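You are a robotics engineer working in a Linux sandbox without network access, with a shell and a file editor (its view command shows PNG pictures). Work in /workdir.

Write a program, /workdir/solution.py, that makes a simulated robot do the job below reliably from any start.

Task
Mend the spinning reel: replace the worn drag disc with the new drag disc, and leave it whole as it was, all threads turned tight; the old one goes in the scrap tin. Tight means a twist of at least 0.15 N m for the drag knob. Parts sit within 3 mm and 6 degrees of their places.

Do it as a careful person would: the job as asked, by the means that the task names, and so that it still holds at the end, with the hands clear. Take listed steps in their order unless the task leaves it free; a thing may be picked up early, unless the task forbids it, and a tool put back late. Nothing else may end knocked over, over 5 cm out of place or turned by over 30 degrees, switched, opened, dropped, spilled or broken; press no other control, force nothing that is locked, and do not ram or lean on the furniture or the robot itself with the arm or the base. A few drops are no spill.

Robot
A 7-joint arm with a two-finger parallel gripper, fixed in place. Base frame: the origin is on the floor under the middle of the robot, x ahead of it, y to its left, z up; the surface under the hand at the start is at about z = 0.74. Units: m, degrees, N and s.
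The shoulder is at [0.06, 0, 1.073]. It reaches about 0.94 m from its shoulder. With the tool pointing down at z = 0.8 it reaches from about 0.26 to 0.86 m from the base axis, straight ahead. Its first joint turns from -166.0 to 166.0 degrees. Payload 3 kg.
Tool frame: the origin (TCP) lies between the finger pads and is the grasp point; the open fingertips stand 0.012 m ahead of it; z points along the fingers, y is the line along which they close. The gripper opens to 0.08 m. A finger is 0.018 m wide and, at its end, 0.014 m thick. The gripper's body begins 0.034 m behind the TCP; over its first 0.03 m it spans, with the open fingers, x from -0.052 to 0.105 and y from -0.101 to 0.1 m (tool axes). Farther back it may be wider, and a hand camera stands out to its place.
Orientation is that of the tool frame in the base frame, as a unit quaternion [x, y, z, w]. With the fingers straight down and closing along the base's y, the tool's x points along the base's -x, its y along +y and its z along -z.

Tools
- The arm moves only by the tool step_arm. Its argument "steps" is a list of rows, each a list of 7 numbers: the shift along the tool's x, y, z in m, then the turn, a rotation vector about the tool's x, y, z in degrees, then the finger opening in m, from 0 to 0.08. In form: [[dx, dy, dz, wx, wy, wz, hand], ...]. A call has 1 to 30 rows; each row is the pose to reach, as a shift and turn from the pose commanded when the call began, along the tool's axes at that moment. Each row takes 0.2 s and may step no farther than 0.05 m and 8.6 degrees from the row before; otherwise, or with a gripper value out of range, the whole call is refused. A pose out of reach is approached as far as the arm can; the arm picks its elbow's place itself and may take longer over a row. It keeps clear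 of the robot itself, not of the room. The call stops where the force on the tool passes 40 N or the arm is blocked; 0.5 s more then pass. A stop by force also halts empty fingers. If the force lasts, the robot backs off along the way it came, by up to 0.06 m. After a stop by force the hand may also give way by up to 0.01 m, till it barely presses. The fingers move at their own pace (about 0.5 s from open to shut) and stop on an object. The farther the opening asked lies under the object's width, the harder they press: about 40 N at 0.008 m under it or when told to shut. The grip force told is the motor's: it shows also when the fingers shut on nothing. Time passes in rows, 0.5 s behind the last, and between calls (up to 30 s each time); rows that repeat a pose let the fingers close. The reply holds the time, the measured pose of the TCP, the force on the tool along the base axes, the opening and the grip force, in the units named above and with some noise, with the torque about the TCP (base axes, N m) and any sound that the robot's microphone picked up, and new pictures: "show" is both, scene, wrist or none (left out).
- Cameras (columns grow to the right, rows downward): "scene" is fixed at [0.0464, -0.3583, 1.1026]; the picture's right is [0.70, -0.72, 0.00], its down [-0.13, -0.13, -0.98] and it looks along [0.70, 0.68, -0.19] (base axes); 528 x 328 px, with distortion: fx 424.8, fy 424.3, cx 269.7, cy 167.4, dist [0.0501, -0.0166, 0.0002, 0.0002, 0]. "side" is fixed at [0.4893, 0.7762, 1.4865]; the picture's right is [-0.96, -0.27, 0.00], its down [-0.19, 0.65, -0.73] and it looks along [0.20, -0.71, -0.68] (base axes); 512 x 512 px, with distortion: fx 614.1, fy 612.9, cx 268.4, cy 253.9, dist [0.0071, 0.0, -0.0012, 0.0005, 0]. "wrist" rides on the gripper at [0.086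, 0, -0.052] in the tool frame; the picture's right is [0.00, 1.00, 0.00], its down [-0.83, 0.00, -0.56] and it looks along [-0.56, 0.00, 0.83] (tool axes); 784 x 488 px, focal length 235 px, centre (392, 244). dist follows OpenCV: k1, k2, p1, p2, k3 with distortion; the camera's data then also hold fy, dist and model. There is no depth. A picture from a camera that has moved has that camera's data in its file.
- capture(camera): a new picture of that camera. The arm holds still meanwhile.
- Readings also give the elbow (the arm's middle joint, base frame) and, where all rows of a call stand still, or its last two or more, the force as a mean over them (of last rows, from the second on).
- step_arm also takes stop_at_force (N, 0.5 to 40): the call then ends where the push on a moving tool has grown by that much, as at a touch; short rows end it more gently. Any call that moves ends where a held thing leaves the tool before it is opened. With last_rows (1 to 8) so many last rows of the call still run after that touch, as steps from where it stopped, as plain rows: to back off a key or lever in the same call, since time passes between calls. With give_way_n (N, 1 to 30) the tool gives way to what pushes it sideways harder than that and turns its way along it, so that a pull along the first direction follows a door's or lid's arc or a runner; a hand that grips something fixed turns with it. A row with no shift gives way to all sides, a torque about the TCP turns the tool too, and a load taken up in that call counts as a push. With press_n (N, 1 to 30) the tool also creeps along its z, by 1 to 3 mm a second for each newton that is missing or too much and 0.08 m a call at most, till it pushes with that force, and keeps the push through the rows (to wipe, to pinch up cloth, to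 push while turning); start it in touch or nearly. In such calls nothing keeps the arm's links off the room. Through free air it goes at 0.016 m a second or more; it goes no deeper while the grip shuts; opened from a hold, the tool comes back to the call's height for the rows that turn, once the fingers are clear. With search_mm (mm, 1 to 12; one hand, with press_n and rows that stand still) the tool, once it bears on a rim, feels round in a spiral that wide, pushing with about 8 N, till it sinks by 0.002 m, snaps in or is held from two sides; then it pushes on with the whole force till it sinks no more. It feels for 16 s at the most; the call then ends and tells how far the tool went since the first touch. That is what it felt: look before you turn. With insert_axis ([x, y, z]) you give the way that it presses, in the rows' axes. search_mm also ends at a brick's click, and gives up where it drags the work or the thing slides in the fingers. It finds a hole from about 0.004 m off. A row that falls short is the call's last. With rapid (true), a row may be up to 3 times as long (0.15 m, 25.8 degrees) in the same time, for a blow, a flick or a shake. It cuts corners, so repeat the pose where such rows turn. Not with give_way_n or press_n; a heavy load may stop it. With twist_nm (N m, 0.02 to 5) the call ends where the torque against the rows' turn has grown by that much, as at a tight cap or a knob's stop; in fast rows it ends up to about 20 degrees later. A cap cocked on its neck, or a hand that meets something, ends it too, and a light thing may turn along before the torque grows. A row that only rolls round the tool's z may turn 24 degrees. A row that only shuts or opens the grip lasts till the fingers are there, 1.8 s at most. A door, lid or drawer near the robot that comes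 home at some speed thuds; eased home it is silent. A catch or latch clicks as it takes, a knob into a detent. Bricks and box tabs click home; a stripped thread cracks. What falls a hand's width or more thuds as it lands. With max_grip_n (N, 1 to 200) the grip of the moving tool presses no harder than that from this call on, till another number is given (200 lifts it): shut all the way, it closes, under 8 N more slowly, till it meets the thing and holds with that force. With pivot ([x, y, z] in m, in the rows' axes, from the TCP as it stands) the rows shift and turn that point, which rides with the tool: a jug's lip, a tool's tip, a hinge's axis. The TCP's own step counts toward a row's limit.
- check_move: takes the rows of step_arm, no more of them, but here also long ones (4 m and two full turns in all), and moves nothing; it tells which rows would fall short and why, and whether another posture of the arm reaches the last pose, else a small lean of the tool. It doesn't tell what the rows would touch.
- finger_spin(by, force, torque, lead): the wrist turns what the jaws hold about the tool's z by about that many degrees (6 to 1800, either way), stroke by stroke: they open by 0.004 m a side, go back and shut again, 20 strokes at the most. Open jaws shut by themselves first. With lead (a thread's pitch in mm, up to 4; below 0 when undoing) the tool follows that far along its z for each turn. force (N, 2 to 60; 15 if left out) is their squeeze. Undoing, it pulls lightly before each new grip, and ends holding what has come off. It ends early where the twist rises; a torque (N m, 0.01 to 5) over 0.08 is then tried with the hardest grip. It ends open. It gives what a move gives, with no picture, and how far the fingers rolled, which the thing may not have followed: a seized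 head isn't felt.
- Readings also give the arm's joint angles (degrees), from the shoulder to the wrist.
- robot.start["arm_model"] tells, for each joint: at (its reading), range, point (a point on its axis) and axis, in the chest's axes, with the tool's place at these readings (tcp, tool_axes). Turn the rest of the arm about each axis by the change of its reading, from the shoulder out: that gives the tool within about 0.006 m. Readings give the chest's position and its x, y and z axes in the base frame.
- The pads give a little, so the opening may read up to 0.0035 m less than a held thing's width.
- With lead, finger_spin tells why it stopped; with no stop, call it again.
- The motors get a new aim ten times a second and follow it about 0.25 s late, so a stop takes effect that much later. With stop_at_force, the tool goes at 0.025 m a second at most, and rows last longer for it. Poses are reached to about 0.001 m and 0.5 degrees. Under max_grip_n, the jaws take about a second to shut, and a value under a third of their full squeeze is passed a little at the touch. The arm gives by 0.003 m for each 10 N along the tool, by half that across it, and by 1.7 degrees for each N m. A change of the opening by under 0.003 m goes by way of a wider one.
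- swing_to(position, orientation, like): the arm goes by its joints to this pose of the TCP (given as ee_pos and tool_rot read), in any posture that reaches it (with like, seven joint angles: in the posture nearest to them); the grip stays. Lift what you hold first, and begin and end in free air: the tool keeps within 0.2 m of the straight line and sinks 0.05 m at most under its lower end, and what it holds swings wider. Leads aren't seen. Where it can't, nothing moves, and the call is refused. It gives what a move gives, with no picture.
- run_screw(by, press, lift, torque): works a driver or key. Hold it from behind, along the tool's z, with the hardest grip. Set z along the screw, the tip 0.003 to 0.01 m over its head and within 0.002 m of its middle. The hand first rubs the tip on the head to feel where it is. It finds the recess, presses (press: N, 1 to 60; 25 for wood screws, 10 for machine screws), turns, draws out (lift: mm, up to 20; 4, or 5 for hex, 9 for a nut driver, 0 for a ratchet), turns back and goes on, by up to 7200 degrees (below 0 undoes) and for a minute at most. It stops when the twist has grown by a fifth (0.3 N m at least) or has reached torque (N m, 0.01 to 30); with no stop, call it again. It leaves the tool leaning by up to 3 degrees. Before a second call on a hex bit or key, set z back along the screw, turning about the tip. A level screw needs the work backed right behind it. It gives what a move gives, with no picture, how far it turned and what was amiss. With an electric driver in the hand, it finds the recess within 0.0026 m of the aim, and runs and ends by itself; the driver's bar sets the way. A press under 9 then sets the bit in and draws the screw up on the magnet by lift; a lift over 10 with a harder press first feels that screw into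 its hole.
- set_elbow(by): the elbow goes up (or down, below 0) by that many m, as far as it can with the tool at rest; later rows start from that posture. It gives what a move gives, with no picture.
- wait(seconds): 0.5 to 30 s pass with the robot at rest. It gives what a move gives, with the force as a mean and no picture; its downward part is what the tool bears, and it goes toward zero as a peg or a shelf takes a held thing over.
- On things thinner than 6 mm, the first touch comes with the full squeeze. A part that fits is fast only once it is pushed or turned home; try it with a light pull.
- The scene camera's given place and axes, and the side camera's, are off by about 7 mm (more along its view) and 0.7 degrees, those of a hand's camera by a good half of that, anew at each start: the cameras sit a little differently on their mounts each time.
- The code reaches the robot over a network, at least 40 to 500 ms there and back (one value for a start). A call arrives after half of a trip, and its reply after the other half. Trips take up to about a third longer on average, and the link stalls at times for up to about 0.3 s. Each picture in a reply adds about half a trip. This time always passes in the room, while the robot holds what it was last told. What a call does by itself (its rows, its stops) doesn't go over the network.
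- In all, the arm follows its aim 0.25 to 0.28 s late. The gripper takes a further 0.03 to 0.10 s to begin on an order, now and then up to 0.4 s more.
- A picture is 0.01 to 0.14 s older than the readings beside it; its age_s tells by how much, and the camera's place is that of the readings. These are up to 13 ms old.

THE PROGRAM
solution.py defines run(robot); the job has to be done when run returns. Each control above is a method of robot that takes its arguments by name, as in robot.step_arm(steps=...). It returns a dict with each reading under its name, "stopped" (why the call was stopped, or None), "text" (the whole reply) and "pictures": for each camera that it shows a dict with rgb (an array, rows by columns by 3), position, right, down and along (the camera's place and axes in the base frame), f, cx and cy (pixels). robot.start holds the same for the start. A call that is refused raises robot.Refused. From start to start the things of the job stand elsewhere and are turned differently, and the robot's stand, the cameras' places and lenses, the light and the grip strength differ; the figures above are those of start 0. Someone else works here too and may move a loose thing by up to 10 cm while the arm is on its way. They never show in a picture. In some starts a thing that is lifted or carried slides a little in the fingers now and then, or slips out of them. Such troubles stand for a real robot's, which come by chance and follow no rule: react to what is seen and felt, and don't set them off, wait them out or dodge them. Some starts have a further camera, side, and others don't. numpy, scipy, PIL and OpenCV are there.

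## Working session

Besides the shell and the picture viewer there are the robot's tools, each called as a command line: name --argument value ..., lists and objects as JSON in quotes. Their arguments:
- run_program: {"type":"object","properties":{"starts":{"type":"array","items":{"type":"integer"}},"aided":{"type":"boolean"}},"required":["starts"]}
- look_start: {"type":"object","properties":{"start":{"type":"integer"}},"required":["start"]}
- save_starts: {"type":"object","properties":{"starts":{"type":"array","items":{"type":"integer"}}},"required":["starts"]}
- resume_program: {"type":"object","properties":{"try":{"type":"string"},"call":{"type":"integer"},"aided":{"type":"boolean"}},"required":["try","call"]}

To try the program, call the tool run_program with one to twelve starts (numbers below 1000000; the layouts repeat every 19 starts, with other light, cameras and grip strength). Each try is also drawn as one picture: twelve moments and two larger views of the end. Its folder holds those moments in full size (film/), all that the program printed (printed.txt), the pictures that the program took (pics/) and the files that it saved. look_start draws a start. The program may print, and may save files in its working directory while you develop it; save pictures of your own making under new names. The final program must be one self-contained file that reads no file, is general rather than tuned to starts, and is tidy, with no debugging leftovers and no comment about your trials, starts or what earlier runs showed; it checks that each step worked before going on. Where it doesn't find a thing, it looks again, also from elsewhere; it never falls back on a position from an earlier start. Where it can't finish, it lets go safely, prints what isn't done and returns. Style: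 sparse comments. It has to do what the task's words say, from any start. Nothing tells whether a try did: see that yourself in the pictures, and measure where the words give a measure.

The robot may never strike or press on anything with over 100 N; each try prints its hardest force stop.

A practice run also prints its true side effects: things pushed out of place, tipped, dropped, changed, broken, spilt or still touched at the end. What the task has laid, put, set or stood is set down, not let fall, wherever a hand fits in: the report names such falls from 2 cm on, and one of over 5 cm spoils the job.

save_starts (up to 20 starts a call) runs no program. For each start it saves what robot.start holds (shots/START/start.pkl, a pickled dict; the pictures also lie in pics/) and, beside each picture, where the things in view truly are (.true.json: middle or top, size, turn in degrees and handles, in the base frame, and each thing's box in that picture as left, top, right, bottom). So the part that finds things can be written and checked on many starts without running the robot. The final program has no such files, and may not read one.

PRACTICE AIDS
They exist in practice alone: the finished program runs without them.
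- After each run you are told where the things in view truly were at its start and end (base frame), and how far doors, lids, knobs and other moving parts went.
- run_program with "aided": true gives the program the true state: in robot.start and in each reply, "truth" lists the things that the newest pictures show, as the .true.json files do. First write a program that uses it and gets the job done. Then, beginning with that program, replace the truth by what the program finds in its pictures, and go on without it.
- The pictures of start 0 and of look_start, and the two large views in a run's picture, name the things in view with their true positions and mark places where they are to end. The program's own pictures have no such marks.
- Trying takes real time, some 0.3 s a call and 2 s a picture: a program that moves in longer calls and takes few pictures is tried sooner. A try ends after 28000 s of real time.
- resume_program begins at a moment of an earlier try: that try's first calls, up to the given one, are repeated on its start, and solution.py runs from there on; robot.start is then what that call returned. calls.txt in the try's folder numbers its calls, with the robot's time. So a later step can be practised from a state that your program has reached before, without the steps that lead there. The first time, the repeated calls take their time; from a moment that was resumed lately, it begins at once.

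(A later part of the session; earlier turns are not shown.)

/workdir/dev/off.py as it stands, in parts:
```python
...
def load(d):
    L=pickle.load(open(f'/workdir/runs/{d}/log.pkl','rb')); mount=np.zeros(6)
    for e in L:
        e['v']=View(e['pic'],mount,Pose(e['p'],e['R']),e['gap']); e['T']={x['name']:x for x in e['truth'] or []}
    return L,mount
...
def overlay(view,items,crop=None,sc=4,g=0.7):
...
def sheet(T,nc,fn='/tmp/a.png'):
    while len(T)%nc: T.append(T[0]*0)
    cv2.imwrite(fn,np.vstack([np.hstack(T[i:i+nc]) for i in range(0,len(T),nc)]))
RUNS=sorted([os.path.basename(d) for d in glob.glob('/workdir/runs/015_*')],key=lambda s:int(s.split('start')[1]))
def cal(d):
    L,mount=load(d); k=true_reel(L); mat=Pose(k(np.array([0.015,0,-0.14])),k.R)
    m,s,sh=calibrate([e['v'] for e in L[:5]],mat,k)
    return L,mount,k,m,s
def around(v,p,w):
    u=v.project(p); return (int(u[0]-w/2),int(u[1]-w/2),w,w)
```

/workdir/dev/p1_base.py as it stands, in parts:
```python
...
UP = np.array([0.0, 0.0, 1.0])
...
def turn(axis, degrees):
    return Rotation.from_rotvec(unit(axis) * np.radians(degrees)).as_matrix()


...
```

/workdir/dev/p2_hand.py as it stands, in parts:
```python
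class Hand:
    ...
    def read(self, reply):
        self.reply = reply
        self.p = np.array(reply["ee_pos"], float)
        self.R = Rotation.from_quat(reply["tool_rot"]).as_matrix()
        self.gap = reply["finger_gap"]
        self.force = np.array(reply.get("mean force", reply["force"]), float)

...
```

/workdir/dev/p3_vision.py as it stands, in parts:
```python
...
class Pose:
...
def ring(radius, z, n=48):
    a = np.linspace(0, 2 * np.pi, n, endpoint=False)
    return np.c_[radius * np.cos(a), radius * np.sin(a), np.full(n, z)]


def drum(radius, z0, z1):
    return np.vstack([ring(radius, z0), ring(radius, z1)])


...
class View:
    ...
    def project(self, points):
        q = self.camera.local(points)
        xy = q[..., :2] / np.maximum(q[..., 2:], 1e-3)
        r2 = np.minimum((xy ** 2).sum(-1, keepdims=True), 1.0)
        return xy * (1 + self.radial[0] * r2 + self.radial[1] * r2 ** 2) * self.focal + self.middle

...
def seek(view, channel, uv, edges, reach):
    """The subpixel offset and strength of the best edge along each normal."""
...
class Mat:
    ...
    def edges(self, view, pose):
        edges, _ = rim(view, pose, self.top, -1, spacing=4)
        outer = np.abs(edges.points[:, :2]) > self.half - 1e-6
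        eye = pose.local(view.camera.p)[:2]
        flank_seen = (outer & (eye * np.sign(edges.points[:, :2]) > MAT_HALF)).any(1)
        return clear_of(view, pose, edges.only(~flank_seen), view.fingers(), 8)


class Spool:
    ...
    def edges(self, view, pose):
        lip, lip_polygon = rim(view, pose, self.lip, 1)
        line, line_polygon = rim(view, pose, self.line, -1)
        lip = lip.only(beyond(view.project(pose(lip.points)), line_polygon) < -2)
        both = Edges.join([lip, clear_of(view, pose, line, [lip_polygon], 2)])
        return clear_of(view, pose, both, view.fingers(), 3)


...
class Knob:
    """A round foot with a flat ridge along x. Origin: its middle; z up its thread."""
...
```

```bash
cd /workdir; cat dev/p3_vision.py; cat dev/off.py; cat dev/c1.py
```

```text
TABLE_Z = 0.74
MAT_Z = 0.75
MAT_HALF = np.array([0.11, 0.22])


@dataclass
class Pose:
    p: np.ndarray
    R: np.ndarray

    def __call__(self, points):
        return points @ self.R.T + self.p

    def local(self, points):
        return (points - self.p) @ self.R

    def nudged(self, d, frame):
        return Pose(self.p + frame @ d[:3], Rotation.from_rotvec(frame @ d[3:6]).as_matrix() @ self.R)


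def ring(radius, z, n=48):
    a = np.linspace(0, 2 * np.pi, n, endpoint=False)
    return np.c_[radius * np.cos(a), radius * np.sin(a), np.full(n, z)]


def drum(radius, z0, z1):
    return np.vstack([ring(radius, z0), ring(radius, z1)])


def box(x, y, z):
    return np.array([[a, b, c] for a in x for b in y for c in z], float)


class View:
    """A picture with its camera; mount is the correction of the camera's given pose."""

    def __init__(self, picture, mount=None, tool=None, gap=0.0):
        self.rgb = np.asarray(picture["rgb"], np.float32)
        self.given = Pose(np.array(picture["position"], float),
                          np.array([picture[k] for k in ("right", "down", "along")], float).T)
        self.focal = np.array([picture["f"], picture.get("fy", picture["f"])])
        self.middle = np.array([picture["cx"], picture["cy"]]) - 0.5
        self.radial = picture.get("dist", [0, 0])[:2]
        self.size = np.array(self.rgb.shape[1::-1])
        self.mount = np.zeros(6) if mount is None else mount
        self.tool, self.gap = tool, gap
        self.cache = {}

    @property
    def camera(self):
        return self.given.nudged(self.mount, self.given.R)

    def project(self, points):
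        q = self.camera.local(points)
        xy = q[..., :2] / np.maximum(q[..., 2:], 1e-3)
        r2 = np.minimum((xy ** 2).sum(-1, keepdims=True), 1.0)
        return xy * (1 + self.radial[0] * r2 + self.radial[1] * r2 ** 2) * self.focal + self.middle

    def on_plane(self, uv, z):
        camera = self.camera
        xy = (np.atleast_2d(uv) - self.middle) / self.focal
        rays = np.c_[xy, np.ones(len(xy))] @ camera.R.T
        return camera.p + rays * ((z - camera.p[2]) / np.minimum(rays[:, 2:], -1e-3))

    def inside(self, uv, margin=3):
        return ((uv >= margin) & (uv < self.size - 1 - margin)).all(-1)

    def channel(self, name):
        if name not in self.cache:
            r, g, b = np.moveaxis(self.rgb, 2, 0)
            self.cache[name] = {"blue": lambda: (b - r)[..., None],
                                "green": lambda: (g - (r + b) / 2)[..., None],
                                "colour": lambda: np.sqrt(self.rgb + 4) * 10}[name]()
        return self.cache[name]

    def fingers(self):
        """Picture outlines of the gripper."""
        if self.tool is None:
            return []
        solids = [box([-0.02, 0.016], [-0.1, 0.1], [-0.04, -0.034])]
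        for side in (-1, 1):
            y = side * (self.gap / 2 + np.array([0, 0.015, 0.008, 0.028]))
            solids.append(box([-0.0095, 0.0095], y[:2], [-0.009, 0.0125]))
            solids.append(np.vstack([box([-0.0095, 0.0095], y[:2], [-0.005]), box([-0.012, 0.012], y[2:], [-0.034])]))
        return [hull(self.project(self.tool(s)))[1] for s in solids]


def hull(uv):
    order = cv2.convexHull(uv.astype(np.float32), returnPoints=False)[:, 0]
    return order, uv[order]


def outward(polygon):
    sides = np.roll(polygon, -1, 0) - polygon
    lengths = np.maximum(np.linalg.norm(sides, axis=1), 1e-9)
    return np.c_[sides[:, 1], -sides[:, 0]] / lengths[:, None], lengths


def beyond(uv, polygon):
    """How far pixels lie outside a convex polygon."""
    normals, _ = outward(polygon)
    return (uv @ normals.T - (polygon * normals).sum(1)).max(1)


@dataclass
class Edges:
    """Points on a thing's edges, their picture normals and the sign of the outward change (0: any)."""
    points: np.ndarray
    normals: np.ndarray
    signs: np.ndarray

    def only(self, keep):
        return Edges(self.points[keep], self.normals[keep], self.signs[keep])

    @staticmethod
    def join(parts):
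        return Edges(*(np.concatenate([getattr(e, k) for e in parts]) for k in ("points", "normals", "signs")))


def rim(view, pose, solid, sign, spacing=1.5):
    """The outline of a convex solid, and its polygon in the picture."""
    order, polygon = hull(view.project(pose(solid)))
    normals, lengths = outward(polygon)
    ends = np.r_[0, np.cumsum(lengths)]
    along = np.linspace(0, ends[-1], int(np.clip(ends[-1] / spacing, 8, 600)), endpoint=False)
    side = np.searchsorted(ends, along, side="right") - 1
    share = ((along - ends[side]) / lengths[side])[:, None]
    points = solid[order[side]] * (1 - share) + solid[np.roll(order, -1)[side]] * share
    return Edges(points, normals[side], np.full(len(side), float(sign))), polygon


def clear_of(view, pose, edges, polygons, margin):
    uv = view.project(pose(edges.points))
    keep = view.inside(uv)
    for polygon in polygons:
        keep &= beyond(uv, polygon) > margin
    return edges.only(keep)


def seek(view, channel, uv, edges, reach):
    """The subpixel offset and strength of the best edge along each normal."""
    steps = np.arange(-reach - 1.5, reach + 1.51, 0.5)
    at = uv[:, None] + steps[None, :, None] * edges.normals[:, None]
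    image = view.channel(channel)
    profile = np.stack([map_coordinates(image[..., c], [at[..., 1], at[..., 0]], order=1, mode="nearest")
                        for c in range(image.shape[2])], -1)
    slope = (profile[:, 4:] + profile[:, 3:-1] - profile[:, 1:-3] - profile[:, :-4]) / 3
    signs = edges.signs[:, None]
    strength = np.where(signs == 0, np.sqrt((slope ** 2).mean(-1)), signs * slope.mean(-1))
    steps = steps[2:-2]
    left, mid, right = strength[:, :-2], strength[:, 1:-1], strength[:, 2:]
    peaks = np.where((mid >= left) & (mid >= right), np.maximum(mid, 0), 0)
    best = (np.sqrt(peaks) * np.exp(-0.5 * (steps[1:-1] / reach) ** 2)).argmax(1)
    rows = np.arange(len(uv))
    a, b, c = left[rows, best], mid[rows, best], right[rows, best]
    shift = np.clip(0.5 * (c - a) / np.maximum(2 * b - a - c, 1e-6), -0.5, 0.5)
    return steps[1:-1][best] + 0.5 * shift, peaks[rows, best]


def align(cues, place, sigma, reaches):
    """Finds the changes that lay model edges on the pictures' edges.

    cues are (view, model) pairs, place(d) gives each cue's pose, sigma says how large each change may be.
    Returns the changes and the share of each cue's edges that was found.
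    """
    x = np.zeros(len(sigma))
    shares = [0.0] * len(cues)
    for reach in reaches:
        marks = []
        for i, ((view, model), pose) in enumerate(zip(cues, place(x * sigma))):
            edges = model.edges(view, pose)
            uv = view.project(pose(edges.points))
            offset, strength = seek(view, model.channel, uv, edges, reach)
            weight = np.clip((strength - 1.5) / 6, 0, 1)
            marks.append((edges, uv + offset[:, None] * edges.normals, weight))
            shares[i] = float((weight * (np.abs(offset) < 1)).sum() / max(len(offset), 20))
        scale = max(0.4, reach / 4)

        def misfit(x):
            out = [x]
            for (view, _), pose, (edges, found, weight) in zip(cues, place(x * sigma), marks):
                e = ((view.project(pose(edges.points)) - found) * edges.normals).sum(1) / scale
                out.append(0.6 * weight * np.sign(e) * np.sqrt(np.log1p(e ** 2)))
            return np.concatenate(out)

        x = least_squares(misfit, x, diff_step=None, method="lm", max_nfev=8 * (len(x) + 1)).x
    return x * sigma, shares


class Mat:
    """Origin: the middle of its top; x across it, away from the robot."""
    channel = "blue"
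    half = MAT_HALF - 0.0003
    top = box([-half[0], half[0]], [-half[1], half[1]], [-0.0007])

    def edges(self, view, pose):
        edges, _ = rim(view, pose, self.top, -1, spacing=4)
        outer = np.abs(edges.points[:, :2]) > self.half - 1e-6
        eye = pose.local(view.camera.p)[:2]
        flank_seen = (outer & (eye * np.sign(edges.points[:, :2]) > MAT_HALF)).any(1)
        return clear_of(view, pose, edges.only(~flank_seen), view.fingers(), 8)


class Spool:
    """The green line wound on it. Origin: the middle of the spool's top."""
    channel = "green"
    lip = drum(0.0228, -0.0046, -0.002)
    line = drum(0.0213, -0.023, -0.004)

    def edges(self, view, pose):
        lip, lip_polygon = rim(view, pose, self.lip, 1)
        line, line_polygon = rim(view, pose, self.line, -1)
        lip = lip.only(beyond(view.project(pose(lip.points)), line_polygon) < -2)
        both = Edges.join([lip, clear_of(view, pose, line, [lip_polygon], 2)])
        return clear_of(view, pose, both, view.fingers(), 3)


class Disc:
    """Three washers with two dark grooves between them. Origin: its middle; z along its hole."""
    channel = "colour"
    radius, height = 0.014, 0.012
    body = drum(radius, -height / 2, height / 2)
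    face, hole = ring(radius, 0.006), ring(0.0033, 0.006, 24)
    grooves = [(ring(0.014, z), sign) for z, sign in ((0.0036, -1), (0.0012, 1), (-0.0012, -1), (-0.0036, 1))]
    solids = [body]

    def edges(self, view, pose):
        flip = np.array([1, 1, 1 if pose.local(view.camera.p)[2] > 0 else -1])
        body, body_polygon = rim(view, pose, self.body, 0)
        face, face_polygon = rim(view, pose, self.face * flip, 0)
        parts = [body, rim(view, pose, self.hole * flip, 0, spacing=1.0)[0]]
        for line, sign in [(self.face, 0)] + self.grooves:
            edges, _ = rim(view, pose, line * flip, sign, spacing=3.0)
            towards = pose.local(view.camera.p) - edges.points
            facing = (towards[:, :2] * edges.points[:, :2]).sum(1) / np.linalg.norm(towards, axis=1) / self.radius
            parts.append(edges.only(facing > 0.3))
        return clear_of(view, pose, Edges.join(parts), view.fingers(), 1)


class Knob:
    """A round foot with a flat ridge along x. Origin: its middle; z up its thread."""
    channel = "colour"
    radius, height = 0.016, 0.022
    foot = np.vstack([drum(0.016, -0.011, -0.005), ring(0.014, -0.003)])
    ridge = np.vstack([box([-0.017, 0.017], [-0.0045, 0.0045], [-0.003, 0.0095]),
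                       box([-0.0155, 0.0155], [-0.006, 0.006], [-0.003, 0.0095]),
                       box([-0.0155, 0.0155], [-0.0045, 0.0045], [0.011])])
    solids = [foot, ridge]

    def edges(self, view, pose):
        foot, foot_polygon = rim(view, pose, self.foot, 1)
        ridge, ridge_polygon = rim(view, pose, self.ridge, 1)
        both = [clear_of(view, pose, foot, [ridge_polygon], 1), clear_of(view, pose, ridge, [foot_polygon], 1)]
        return clear_of(view, pose, Edges.join(both), view.fingers(), 1)


MAT, SPOOL, DISC, KNOB = Mat(), Spool(), Disc(), Knob()
SPOOL_TOP = 0.89


def calibrate(views, mat, spool):
    """Fits the hand camera's mount, the mat and the spool to views from several sides."""
    mount = views[0].mount
    first = mount.copy()

    def place(d):
        mount[:] = first + d[:6]
        return [mat.nudged(np.r_[d[6:9], 0, 0, d[9]], np.eye(3)),
                spool.nudged(np.r_[d[10:12], d[8], 0, 0, 0], np.eye(3))] * len(views)

    sigma = np.r_[[0.004] * 3, [0.008] * 3, 0.01, 0.01, 0.0005, 0.03, 0.01, 0.01]
    d, shares = align([(v, m) for v in views for m in (MAT, SPOOL)], place, sigma, (12, 8, 5, 3, 2, 2))
    return *place(d)[:2], min(np.mean(shares[0::2]), np.mean(shares[1::2]))


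def fit(model, views, pose, sigma, reaches=(4, 3, 2, 2), frame=np.eye(3)):
    """Refines a pose; sigma bounds its three shifts (m) and three turns (radians) along the frame's axes."""
    d, shares = align([(v, model) for v in views], lambda d: [pose.nudged(d, frame)] * len(views),
                      np.array(sigma, float), reaches)
    return pose.nudged(d, frame), float(np.mean(shares))


import pickle,glob,sys,time
import numpy as np, cv2
import os
for f in ('p1_base.py','p2_hand.py','p3_vision.py','p4_find.py'):
    if os.path.exists('/workdir/dev/'+f): exec(open('/workdir/dev/'+f).read())
np.set_printoptions(precision=2,suppress=True,linewidth=200)
def load(d):
    L=pickle.load(open(f'/workdir/runs/{d}/log.pkl','rb')); mount=np.zeros(6)
    for e in L:
        e['v']=View(e['pic'],mount,Pose(e['p'],e['R']),e['gap']); e['T']={x['name']:x for x in e['truth'] or []}
    return L,mount
def true_reel(L):
    t=L[0]['T']['reel spool']; h=t['yaw']+90; Rz=turn(UP,h)
    q=Rz.T@np.array(t['centre']); q[0]=round((q[0]-0.005)/0.05)*0.05+0.005; q[1]=round(q[1]/0.05)*0.05; q[2]=0.89
    return Pose(Rz@q,Rz)
def overlay(view,items,crop=None,sc=4,g=0.7):
    im=(255*(view.rgb[...,::-1]/255)**g).astype(np.uint8)
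    x0,y0,w,h=crop or (0,0,*view.size)
    im=cv2.copyMakeBorder(im,400,400,400,400,cv2.BORDER_CONSTANT)[y0+400:y0+h+400,x0+400:x0+w+400]
    im=cv2.resize(im,None,fx=sc,fy=sc,interpolation=cv2.INTER_CUBIC)
    for model,pose in items:
        e=model.edges(view,pose)
        for u in view.project(pose(e.points)): cv2.circle(im,tuple(np.round(((u-[x0,y0]+.5)*sc-.5)*16).astype(int)),12,(255,0,255),-1,cv2.LINE_AA,4)
    for poly in view.fingers(): cv2.polylines(im,[np.round((poly-[x0,y0]+.5)*sc-.5).astype(np.int32)],True,(0,255,255),1)
    return im
def sheet(T,nc,fn='/tmp/a.png'):
    while len(T)%nc: T.append(T[0]*0)
    cv2.imwrite(fn,np.vstack([np.hstack(T[i:i+nc]) for i in range(0,len(T),nc)]))
RUNS=sorted([os.path.basename(d) for d in glob.glob('/workdir/runs/015_*')],key=lambda s:int(s.split('start')[1]))
def cal(d):
    L,mount=load(d); k=true_reel(L); mat=Pose(k(np.array([0.015,0,-0.14])),k.R)
    m,s,sh=calibrate([e['v'] for e in L[:5]],mat,k)
    return L,mount,k,m,s
def around(v,p,w):
    u=v.project(p); return (int(u[0]-w/2),int(u[1]-w/2),w,w)
import pickle
def run(robot):
    a=Hand(robot); log=[]
    def snap(tag):
        d=robot.capture(camera='wrist'); log.append(dict(tag=tag,pic=d['pictures']['wrist'],p=a.p,R=a.R,gap=a.gap,truth=d.get('truth'),aim=a.aim_p)); return {x['name']:x for x in d['truth']}
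    E=[]
    def go(p,R=None,**kw):
        s=a.move(p,R,**kw); E.append(np.linalg.norm(a.p-p)*1000)
        if s: print(s)
    try:
        T={x['name']:x for x in robot.start['truth']}
        k=np.array(T['drag knob']['centre'])*FLAT; h=T['drag knob']['yaw']+90
        fw=turn(UP,h)[:,0]
        go(k-fw*0.06+UP*1.05,pointing_down(h)); T=snap('v0')
        go(k-fw*0.02+UP*0.95,pointing_down(h,25)); snap('v4')
        go(k+UP*0.96,pointing_down(h+80)); snap('v1')
        go(k+UP*0.96,pointing_down(h)); snap('v2')
        go(k+UP*0.96,pointing_down(h-80)); snap('v3')
        N='new drag disc'; n=np.array(T[N]['centre']); rel=n-k
        near=np.hypot(*rel[:2])<0.14
        yaw=bearing(-rel) if near else h
        if n[2]<0.75 and not near and abs(rel@fw)<0.11: yaw=h-90
        lean=18 if np.hypot(*rel[:2])<0.1 else 0
        R=pointing_down(yaw,lean); g=n+UP*0.0075; a.opening=0.05
        go(g-R[:,2]*0.2,R); T=snap('newhigh')
        go(g-R[:,2]*0.09,R); T=snap('newmid')
        if np.linalg.norm(T[N]['centre']-n)>0.002: print('moved at mid',T[N]); return
        go(g-R[:,2]*0.035,R); T=snap('newlow')
        if np.linalg.norm(T[N]['centre']-n)>0.002: print('moved at low',T[N]); return
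        go(g,R,step=0.003,stop_at_force=5); T=snap('newpre')
        if np.linalg.norm(T[N]['centre']-n)>0.002: print('moved at pre',T[N]); return
        a.jaws(0); a.holding=True; snap('held')
        for p in (g-R[:,2]*0.03,g-R[:,2]*0.2,k+UP*0.96,g-R[:,2]*0.2,g-R[:,2]*0.02):
            go(p,step=0.03); T=snap('held')
            print(np.round(a.R.T@(np.array(T[N]['centre'])-a.p)*1000),end=' ')
    except Slipped:
        robot.wait(seconds=2); print('SLIPPED',a.p,snap('lost').get(N))
    finally:
        print('err',np.round(E,1)); pickle.dump(log,open('log.pkl','wb'))
```

View /workdir/start0/pics/000_wrist.png

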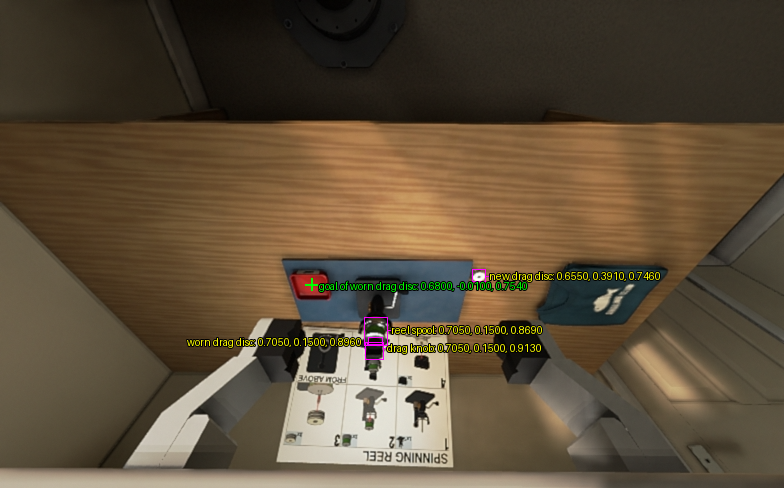

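```bash
cd /workdir; cat dev/t2.py; cat dev/t3.py; cat dev/tiles.py; ls runs; nproc; cat shots/0/pics/*wrist.true.json | head -80
```

```text
exec(open('off.py').read())
from scipy.sparse import lil_matrix
data=[]
for d in RUNS:
    L,mount=load(d); k=true_reel(L); mat=Pose(k(np.array([0.015,0,-0.14])),k.R)
    V=[e['v'] for e in L[:5]]
    m,s,sh=calibrate(V,mat,k)
    marks=[]
    for v in V:
        for model,pose in ((MAT,m),(SPOOL,s)):
            e=model.edges(v,pose); uv=v.project(pose(e.points)); o,st=seek(v,model.channel,uv,e,2); ok=st>5
            e=e.only(ok); marks.append((v,model,e,(uv+o[:,None]*model.edges(v,pose).normals)[ok]))
    data.append((mount,k,mat,marks,np.r_[mount,mat.local(m.p)[:2],0,k.local(s.p)[:2]]))
def res(x,split=False):
    g=x[:8]; out=[]
    for i,(mount,k,mat,marks,_) in enumerate(data):
        y=x[8+11*i:19+11*i]; mount[:]=y[:6]
        m=mat.nudged(np.r_[y[6:8],g[6],0,0,y[8]],k.R); s=k.nudged(np.r_[y[9:11],0,0,0,0],k.R)
        for v,model,e,f in marks:
            P=e.points.copy()
            if model is MAT: P[:,:2]*=1+g[:2]/MAT_HALF; P=m(P)
            else:
                lip=e.signs>0
                P[lip,:2]*=1+g[2]/0.0225; P[lip,2]+=g[3]; P[~lip,:2]*=1+g[4]/0.0205; P[~lip,2]+=g[5]; P=s(P)
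            out.append(((v.project(P)-f)*e.normals).sum(1))
        out.append(y[:6]/np.r_[[0.004]*3,[0.008]*3]*0.3)
    out.append(g[6:]/0.0001)
    return out if split else np.concatenate(out)
x0=np.r_[np.zeros(8),np.concatenate([d[4] for d in data])]
o=res(x0,True); S=lil_matrix((sum(map(len,o)),len(x0)),dtype=int); r=0
for j,a in enumerate(o):
    i=j//11; S[r:r+len(a),:8]=1
    if i<len(data): S[r:r+len(a),8+11*i:19+11*i]=1
    r+=len(a)
sol=least_squares(res,x0,loss='cauchy',f_scale=0.3,x_scale=0.001,jac_sparsity=S,max_nfev=40,tr_options=dict(atol=1e-10,btol=1e-10))
print(sol.x[:8]*1000)
Y=sol.x[8:].reshape(-1,11)*np.r_[[1000]*3,[57.3]*3,1000,1000,57.3,1000,1000]; print(Y); print(Y.mean(0),Y.std(0))
o=res(sol.x,True); print(np.array([[np.median(np.abs(o[11*i+j])) for j in range(10)] for i in range(len(data))])[:5])
exec(open('off.py').read())
T=[];K=[]
for d in RUNS:
    L,mount,k,m,s=cal(d)
    kn,sh=fit(KNOB,[e['v'] for e in L[1:5]],Pose(s.p+UP*0.023,turn(UP,90)@k.R),[.002]*3+[1e-4,1e-4,.1])
    out=f"{d} spool {k.local(s.p)*1000} mat {m.local(s.p)[:2]*1000} knob {s.local(kn.p)*1000} {bearing(k.R.T@kn.R[:,0]):.1f} {sh:.2f}"
    V=[e['v'] for e in L if e['tag'] in('newmid','newlow','newpre')]
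    if len(V)==3 and d!='015_start7':
        n=np.array(L[5]['T']['new drag disc']['centre'])
        p,sh=fit(DISC,V,Pose(n,np.eye(3)),[.002]*3+[1e-4]*3)
        out+=f" disc {(p.p-n)*1000} {sh:.2f}"
        if d[-2:] in('t1','13'):
            T+=[overlay(v,[(DISC,p)],around(v,p.p,95),4) for v in V[1:]]
    if d[-2:] in('t1','13'): K+=[overlay(e['v'],[(KNOB,kn)],around(e['v'],kn.p,95),4,0.5) for e in L[1:3]]
    print(out)
sheet(T+K,4)
import sys,pickle,cv2,numpy as np
# tiles.py log.pkl tags|idx crop size ncols [gamma]
L=pickle.load(open(sys.argv[1],'rb')); sel=sys.argv[2].split(',')
x0,y0,x1,y1=map(int,sys.argv[3].split(',')); sc=float(sys.argv[4]); nc=int(sys.argv[5]); g=float(sys.argv[6]) if len(sys.argv)>6 else 0.7
T=[]
for i,e in enumerate(L):
    if e['tag'] in sel or str(i) in sel or sel==['all']:
        im=e['pic']['rgb'][y0:y1,x0:x1,::-1]
        im=(255*(im/255.)**g).astype(np.uint8)
        im=cv2.resize(im,None,fx=sc,fy=sc,interpolation=cv2.INTER_CUBIC if sc>1 else cv2.INTER_AREA)
        cv2.putText(im,f"{i} {e['tag']}",(3,14),0,0.5,(0,255,255),1); T.append(im)
while len(T)%nc: T.append(T[0]*0)
cv2.imwrite('/tmp/a.png',np.vstack([np.hstack(T[i:i+nc]) for i in range(0,len(T),nc)]))
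002_start6
003_start6
004_start6
005_start6
006_start6
007_start6
008_start6
009_start6
010_start6
011_start6
012_start6
013_start6
014_start0
014_start1
014_start2
014_start3
014_start4
014_start7
015_start0
015_start1
015_start10
015_start11
015_start13
015_start16
015_start17
015_start2
015_start5
015_start7
015_start8
015_start9
2
{"time_s": 0.0, "things": [{"name": "reel spool", "centre": [0.705, 0.15, 0.869], "size": [0.047, 0.045, 0.041], "yaw": -90.0, "tilt": 0, "foot_top_z": [0.849, 0.89], "box": [364, 317, 387, 345]}, {"name": "new drag disc", "centre": [0.655, 0.391, 0.746], "size": [0.028, 0.027, 0.012], "yaw": -12.0, "tilt": 0, "foot_top_z": [0.74, 0.752], "box": [472, 269, 485, 281]}, {"name": "drag knob", "centre": [0.705, 0.15, 0.913], "size": [0.034, 0.032, 0.022], "yaw": -90.0, "tilt": 0, "foot_top_z": [0.902, 0.924], "box": [365, 342, 383, 359]}, {"name": "worn drag disc", "centre": [0.705, 0.15, 0.896], "size": [0.028, 0.027, 0.012], "yaw": -90.0, "tilt": 0, "foot_top_z": [0.89, 0.902], "box": [368, 337, 382, 344]}, {"name": "scrap tin", "top": [0.68, -0.01, 0.754], "size": [0.079, 0.079], "yaw": -90.0}]}
```

```bash
cd /workdir/dev; cat > t4.py <<'E'
exec(open('off.py').read())
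T=[]
for d in RUNS[:4]:
    L,mount,k,m,s=cal(d)
    kn=Pose(s.p+UP*0.023,turn(UP,90)@k.R)
    T+=[overlay(e['v'],[],around(e['v'],kn.p,70),5,0.45) for e in L[1:5]]
sheet(T,4)
E
python3 t4.py
```

```text
(no output)
```

View /tmp/a.png

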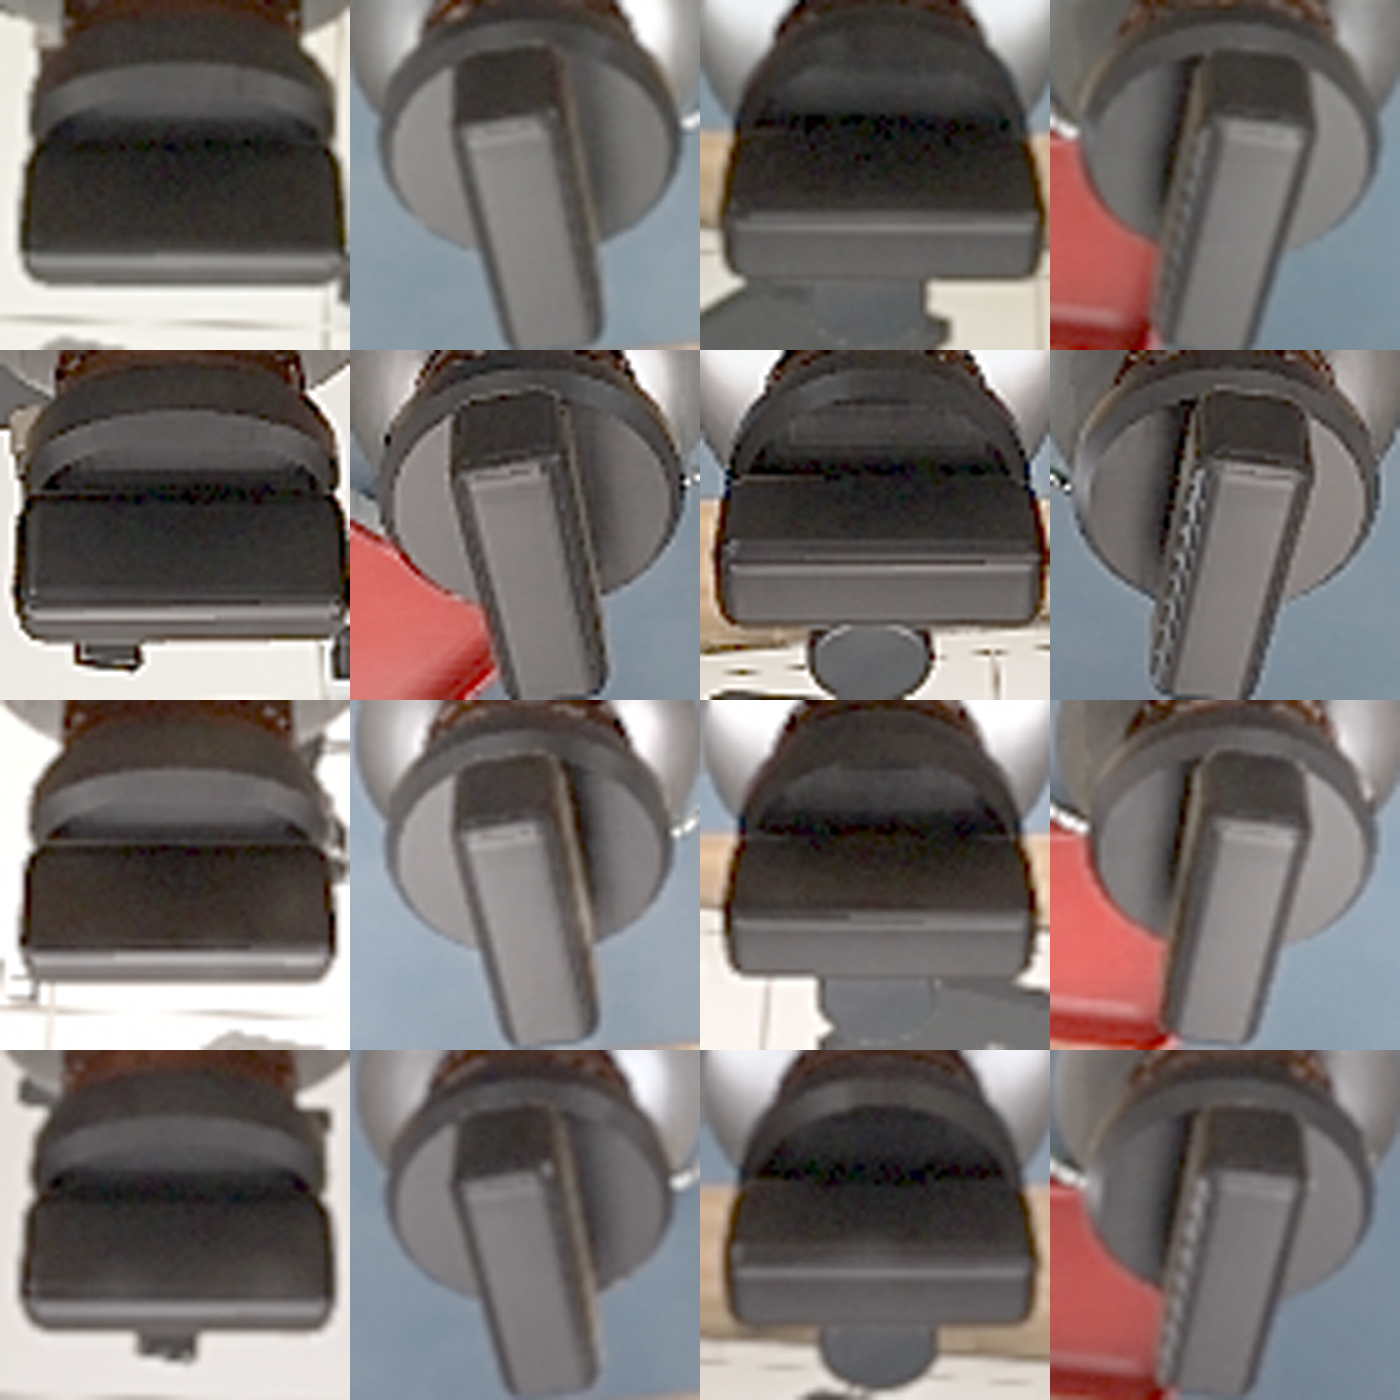

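```bash
cd /workdir/dev; cat > t5.py <<'E'
exec(open('off.py').read())
import pickle,os
data=[]
for d in RUNS:
    L,mount,k,m,s=cal(d)
    data.append(([e['v'] for e in L[1:5]],Pose(s.p+UP*0.023,turn(UP,90)@k.R)))
def rbox(a,b,z0,z1,r):
    P=[]
    for el in np.radians([0,30,60,90]):
        for az in np.radians([0,30,60,90]):
            for sx in (-1,1):
                for sy in (-1,1):
                    P.append([sx*(a-r+r*np.cos(el)*np.cos(az)),sy*(b-r+r*np.cos(el)*np.sin(az)),z1-r+r*np.sin(el)])
                    if el==0: P.append([P[-1][0],P[-1][1],z0])
    return np.array(P)
def mk(x):
    x=x/1000
    K=Knob(); K.foot=np.vstack([drum(x[0],x[1],x[2]),ring(x[3],x[4])]); K.ridge=rbox(x[5],x[6],x[4],x[7],x[8]); return K
def score(x):
    K=mk(x); tot=0;n=0
    for V,p in data:
        for v in V:
            e=K.edges(v,p); uv=v.project(p(e.points)); o,st=seek(v,'colour',uv,e,2)
            tot+=(np.clip((st-1.5)/6,0,1)*np.exp(-0.5*(o/0.5)**2)).sum(); n+=len(o)
    return tot/n
x=np.array([16,-11,-5,14,-3,16,5.5,11,1.5])
best=score(x); print(best)
for step in (1,0.5,0.5,0.25,0.25,0.12):
    for i in range(len(x)):
        for s in (-1,1):
            while 1:
                y=x.copy(); y[i]+=s*step; sc=score(y)
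                if sc>best+1e-4: x,best=y,sc
                else: break
    print(x,best)
K=mk(x); T=[]
for V,p in data[:3]: T+=[overlay(v,[(K,p)],around(v,p.p,80),4,0.45) for v in V]
sheet(T,4)
E
time python3 t5.py
```

```text
0.32765649884403575
[17.  -8.  -5.  15.  -3.  16.   5.5 10.   0.5] 0.4660474399172057
[17.  -8.5 -5.  15.  -3.  16.5  5.5 10.   1. ] 0.5029456412107879
[17.  -8.5 -5.  15.  -3.5 16.5  5.5 10.   1. ] 0.5030602294001255
[16.75 -9.25 -4.75 15.25 -3.5  16.5   5.5  10.25  1.5 ] 0.5556668355105195
[16.75 -9.25 -4.75 15.25 -3.25 16.5   5.5  10.5   1.75] 0.5699241896328624
[16.75 -9.25 -4.75 15.25 -3.13 16.5   5.5  10.5   1.87] 0.5706475067512528
real	0m32.460s
user	0m30.425s
sys	0m2.205s
```

View /tmp/a.png

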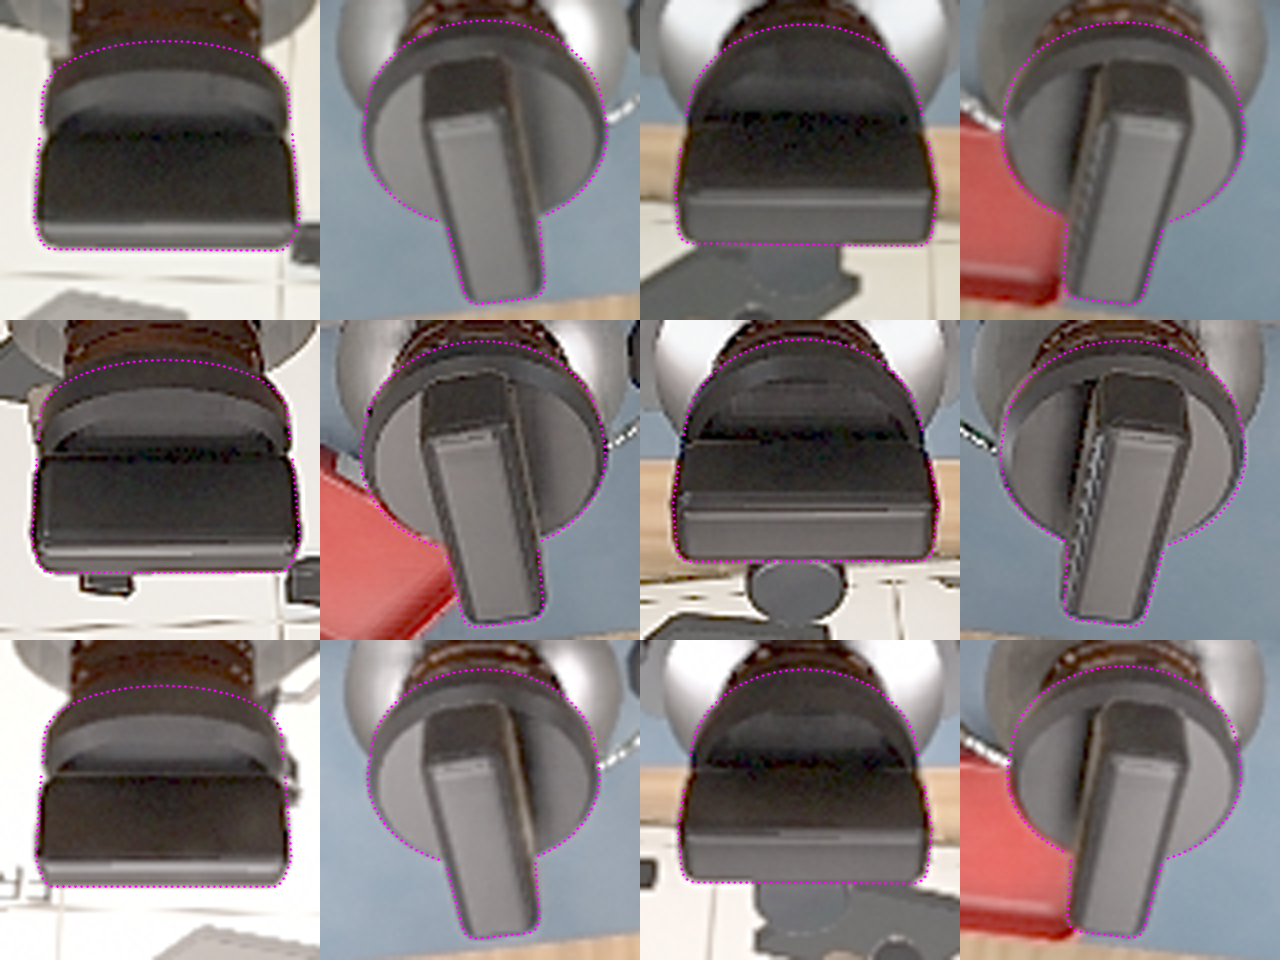

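```bash
cd /workdir/dev; python3 - <<'E'
import pickle,json,numpy as np
for s in (0,1,7):
    d=pickle.load(open(f'/workdir/shots/{s}/start.pkl','rb'))
    print({k:v for k,v in d.items() if k not in('pictures','text','arm_model','truth')})
print(d['arm_model']); print(d['text'][:1500])
for s in range(19):
    import glob
    T={}
    for f in glob.glob(f'/workdir/shots/{s}/pics/*.true.json'):
        for x in json.load(open(f))['things']: T[x['name']]=x
    d=pickle.load(open(f'/workdir/shots/{s}/start.pkl','rb'))
    k=np.array(T['reel spool']['centre']); h=np.radians(T['reel spool']['yaw']+90); Rz=np.array([[np.cos(h),-np.sin(h)],[np.sin(h),np.cos(h)]])
    n=np.array(T['new drag disc']['centre']) if 'new drag disc' in T else np.zeros(3)
    print(s,k[:2],round(np.degrees(h)),'disc',np.round(Rz.T@(n-k)[:2],3),n[2],'r',round(np.hypot(*n[:2]),3),d['ee_pos'],d['chest position'],list(d['pictures']))
E
cat > t6.py <<'E'
exec(open('off.py').read())
T=[]
for d,tags in (('015_start0',(0,1,2,4,6)),('015_start10',(6,7)),('015_start11',(6,)),('015_start9',(6,))):
    L,mount,k,m,s=cal(d)
    for i in tags:
        v=L[i]['v']; T.append(overlay(v,[],around(v,s.p-UP*0.07,240),2,0.5))
sheet(T,3)
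E
python3 t6.py
```

```text
{'stopped': None, 'time': 0.0, 'ee_pos': [0.3592, 0.1881, 1.1223], 'tool_rot': [0.0, 1.0, 0.0, 0.0], 'force': [0.0, -0.2, 0.5], 'wrist_torque': [-0.03, 0.01, 0.01], 'finger_gap': 0.0801, 'grip_force': 0.1, 'joint angles': [28.9, -37.1, 2.7, 145.9, 1.7, 71.2, 30.5], 'elbow': [-0.049, -0.0553, 1.3743], 'chest position': [0.0001, -0.0001, 1.0729], 'chest axes': [[1.0, 0.0, 0.0], [0.0, 1.0, 0.0], [0.0, 0.0, 1.0]]}
{'stopped': None, 'time': 0.0, 'ee_pos': [0.4873, -0.1385, 1.1694], 'tool_rot': [0.0, 1.0, 0.0, 0.0], 'force': [0.4, -0.2, -0.1], 'wrist_torque': [0.01, 0.02, -0.01], 'finger_gap': 0.0802, 'grip_force': 0.0, 'joint angles': [-15.9, -20.1, -1.8, 125.4, -0.6, 74.7, -17.4], 'elbow': [0.0302, 0.0048, 1.3974], 'chest position': [-0.0001, 0.0, 1.0731], 'chest axes': [[1.0, 0.0, 0.0], [0.0, 1.0, 0.0], [0.0, 0.0, 1.0]]}
{'stopped': None, 'time': 0.0, 'ee_pos': [0.4118, 0.3224, 1.1532], 'tool_rot': [0.0, 1.0, 0.0, 0.0], 'force': [0.1, -0.1, -0.3], 'wrist_torque': [0.01, 0.03, -0.01], 'finger_gap': 0.0799, 'grip_force': 0.0, 'joint angles': [41.7, -14.9, 0.8, 122.8, 0.2, 72.1, 42.3], 'elbow': [0.0594, 0.0014, 1.4006], 'chest position': [0.0, -0.0, 1.073], 'chest axes': [[1.0, 0.0, 0.0], [0.0, 1.0, 0.0], [0.0, 0.0, 1.0]]}
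{'at': [41.67, -14.93, 0.76, 122.82, 0.22, 72.11, 42.33], 'range': [[-164.0, 164.0], [-99.0, 99.0], [-164.0, 164.0], [6.0, 174.0], [-164.0, 164.0], [-33.0, 179.0], [-209.0, 119.0]], 'point': [[0.06, 0.0, 0.0], [0.06, 0.0, 0.0], [-0.0008, -0.0541, 0.3053], [0.058, -0.0003, 0.3266], [0.3466, 0.2631, 0.2871], [0.3466, 0.2631, 0.2871], [0.4117, 0.3224, 0.1801]], 'axis': [[0.0, 0.0, 1.0], [-0.6648, 0.747, 0.0], [-0.1924, -0.1713, 0.9662], [-0.6744, 0.7384, -0.0034], [0.7034, 0.641, -0.3072], [-0.6735, 0.7392, 0.0002], [-0.0001, 0.0001, -1.0]], 'slides': [False, False, False, False, False, False, False], 'tcp': [0.4117, 0.3224, 0.0801], 'tool_axes': [[-1.0, -0.0001, 0.0001], [-0.0002, 1.0, 0.0001], [-0.0001, 0.0001, -1.0]]}
time: 0.0
ee_pos: [0.4118, 0.3224, 1.1532]
tool_rot: [0.0, 1.0, 0.0, 0.0]
force: [0.1, -0.1, -0.3]
wrist_torque: [0.01, 0.03, -0.01]
finger_gap: 0.0799
grip_force: 0.0
joint angles: [41.7, -14.9, 0.8, 122.8, 0.2, 72.1, 42.3]
elbow: [0.0594, 0.0014, 1.4006]
chest position: [0.0, -0.0, 1.073]
chest axes: [[1.0, 0.0, 0.0], [0.0, 1.0, 0.0], [0.0, 0.0, 1.0]]
0 [0.705 0.15 ] 0 disc [-0.05   0.241] 0.746 r 0.763 [0.3592, 0.1881, 1.1223] [0.0001, -0.0001, 1.0729] ['scene', 'wrist', 'side']
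1 [0.705 0.2  ] 0 disc [-0.088  0.114] 0.756 r 0.692 [0.4873, -0.1385, 1.1694] [-0.0001, 0.0, 1.0731] ['scene', 'wrist', 'side']
2 [0.605 0.463] 45 disc [-0.06   0.176] 0.756 r 0.699 [0.2018, 0.3156, 1.0814] [-0.0001, 0.0001, 1.0729] ['scene', 'wrist', 'side']
3 [0.705 0.15 ] 0 disc [0.018 0.186] 0.756 r 0.797 [0.5068, -0.1823, 1.1209] [0.0002, -0.0002, 1.0727] ['scene', 'wrist', 'side']
4 [0.392 0.605] 45 disc [-0.085  0.034] 0.756 r 0.647 [0.4329, 0.2657, 1.148] [0.0, 0.0, 1.073] ['scene', 'wrist', 'side']
5 [0.705 0.1  ] 0 disc [-0.054  0.159] 0.756 r 0.701 [0.5379, 0.0541, 1.0771] [-0.0, -0.0, 1.0731] ['scene', 'wrist', 'side']
6 [0.705 0.05 ] 0 disc [-0.027  0.174] 0.756 r 0.714 [0.4444, 0.216, 1.1347] [0.0, -0.0001, 1.073] ['scene', 'wrist', 'side']
7 [0.675 0.322] 45 disc [-0.104  0.117] 0.752 r 0.616 [0.4118, 0.3224, 1.1532] [0.0, -0.0, 1.073] ['scene', 'wrist', 'side']
8 [0.534 0.534] 45 disc [-0.066  0.168] 0.756 r 0.709 [0.4457, 0.2001, 1.0924] [0.0001, -0.0001, 1.0728] ['scene', 'wrist', 'side']
9 [0.755 0.15 ] 0 disc [0.03  0.138] 0.756 r 0.836 [0.4768, 0.0903, 1.0754] [0.0, -0.0, 1.0731] ['scene', 'wrist', 'side']
10 [0.534 0.463] 45 disc [0.072 0.147] 0.756 r 0.783 [0.2917, 0.2938, 1.1752] [-0.0, -0.0, 1.073] ['scene', 'wrist', 'side']
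11 [0.805 0.05 ] 0 disc [-0.086 -0.002] 0.756 r 0.721 [0.3344, 0.3518, 1.0864] [0.0001, -0.0002, 1.0731] ['scene', 'wrist', 'side']
12 [0.705 0.2  ] 0 disc [0.052 0.209] 0.756 r 0.86 [0.3979, -0.0309, 1.0978] [-0.0, -0.0, 1.0729] ['scene', 'wrist', 'side']
13 [0.755 0.05 ] 0 disc [-0.161  0.006] 0.746 r 0.597 [0.4177, 0.2266, 1.138] [0.0, 0.0, 1.0729] ['scene', 'wrist', 'side']
14 [0.463 0.534] 45 disc [-0.083  0.071] 0.756 r 0.634 [0.4759, 0.1298, 1.1394] [0.0001, 0.0001, 1.0731] ['scene', 'wrist', 'side']
15 [0.705 0.2  ] 0 disc [0.058 0.201] 0.756 r 0.862 [0.4134, -0.0752, 1.0816] [-0.0, -0.0, 1.073] ['scene', 'wrist', 'side']
16 [0.755 0.2  ] 0 disc [-0.077 -0.022] 0.756 r 0.701 [0.4338, -0.0014, 1.1498] [0.0, 0.0, 1.073] ['scene', 'wrist', 'side']
17 [0.755 0.05 ] 0 disc [-0.082  0.083] 0.756 r 0.686 [0.5206, -0.0271, 1.1759] [-0.0, -0.0001, 1.0729] ['scene', 'wrist', 'side']
18 [0.705 0.05 ] 0 disc [-0.043  0.17 ] 0.756 r 0.698 [0.4705, -0.0744, 1.0988] [-0.0002, -0.0001, 1.0729] ['scene', 'wrist', 'side']
```

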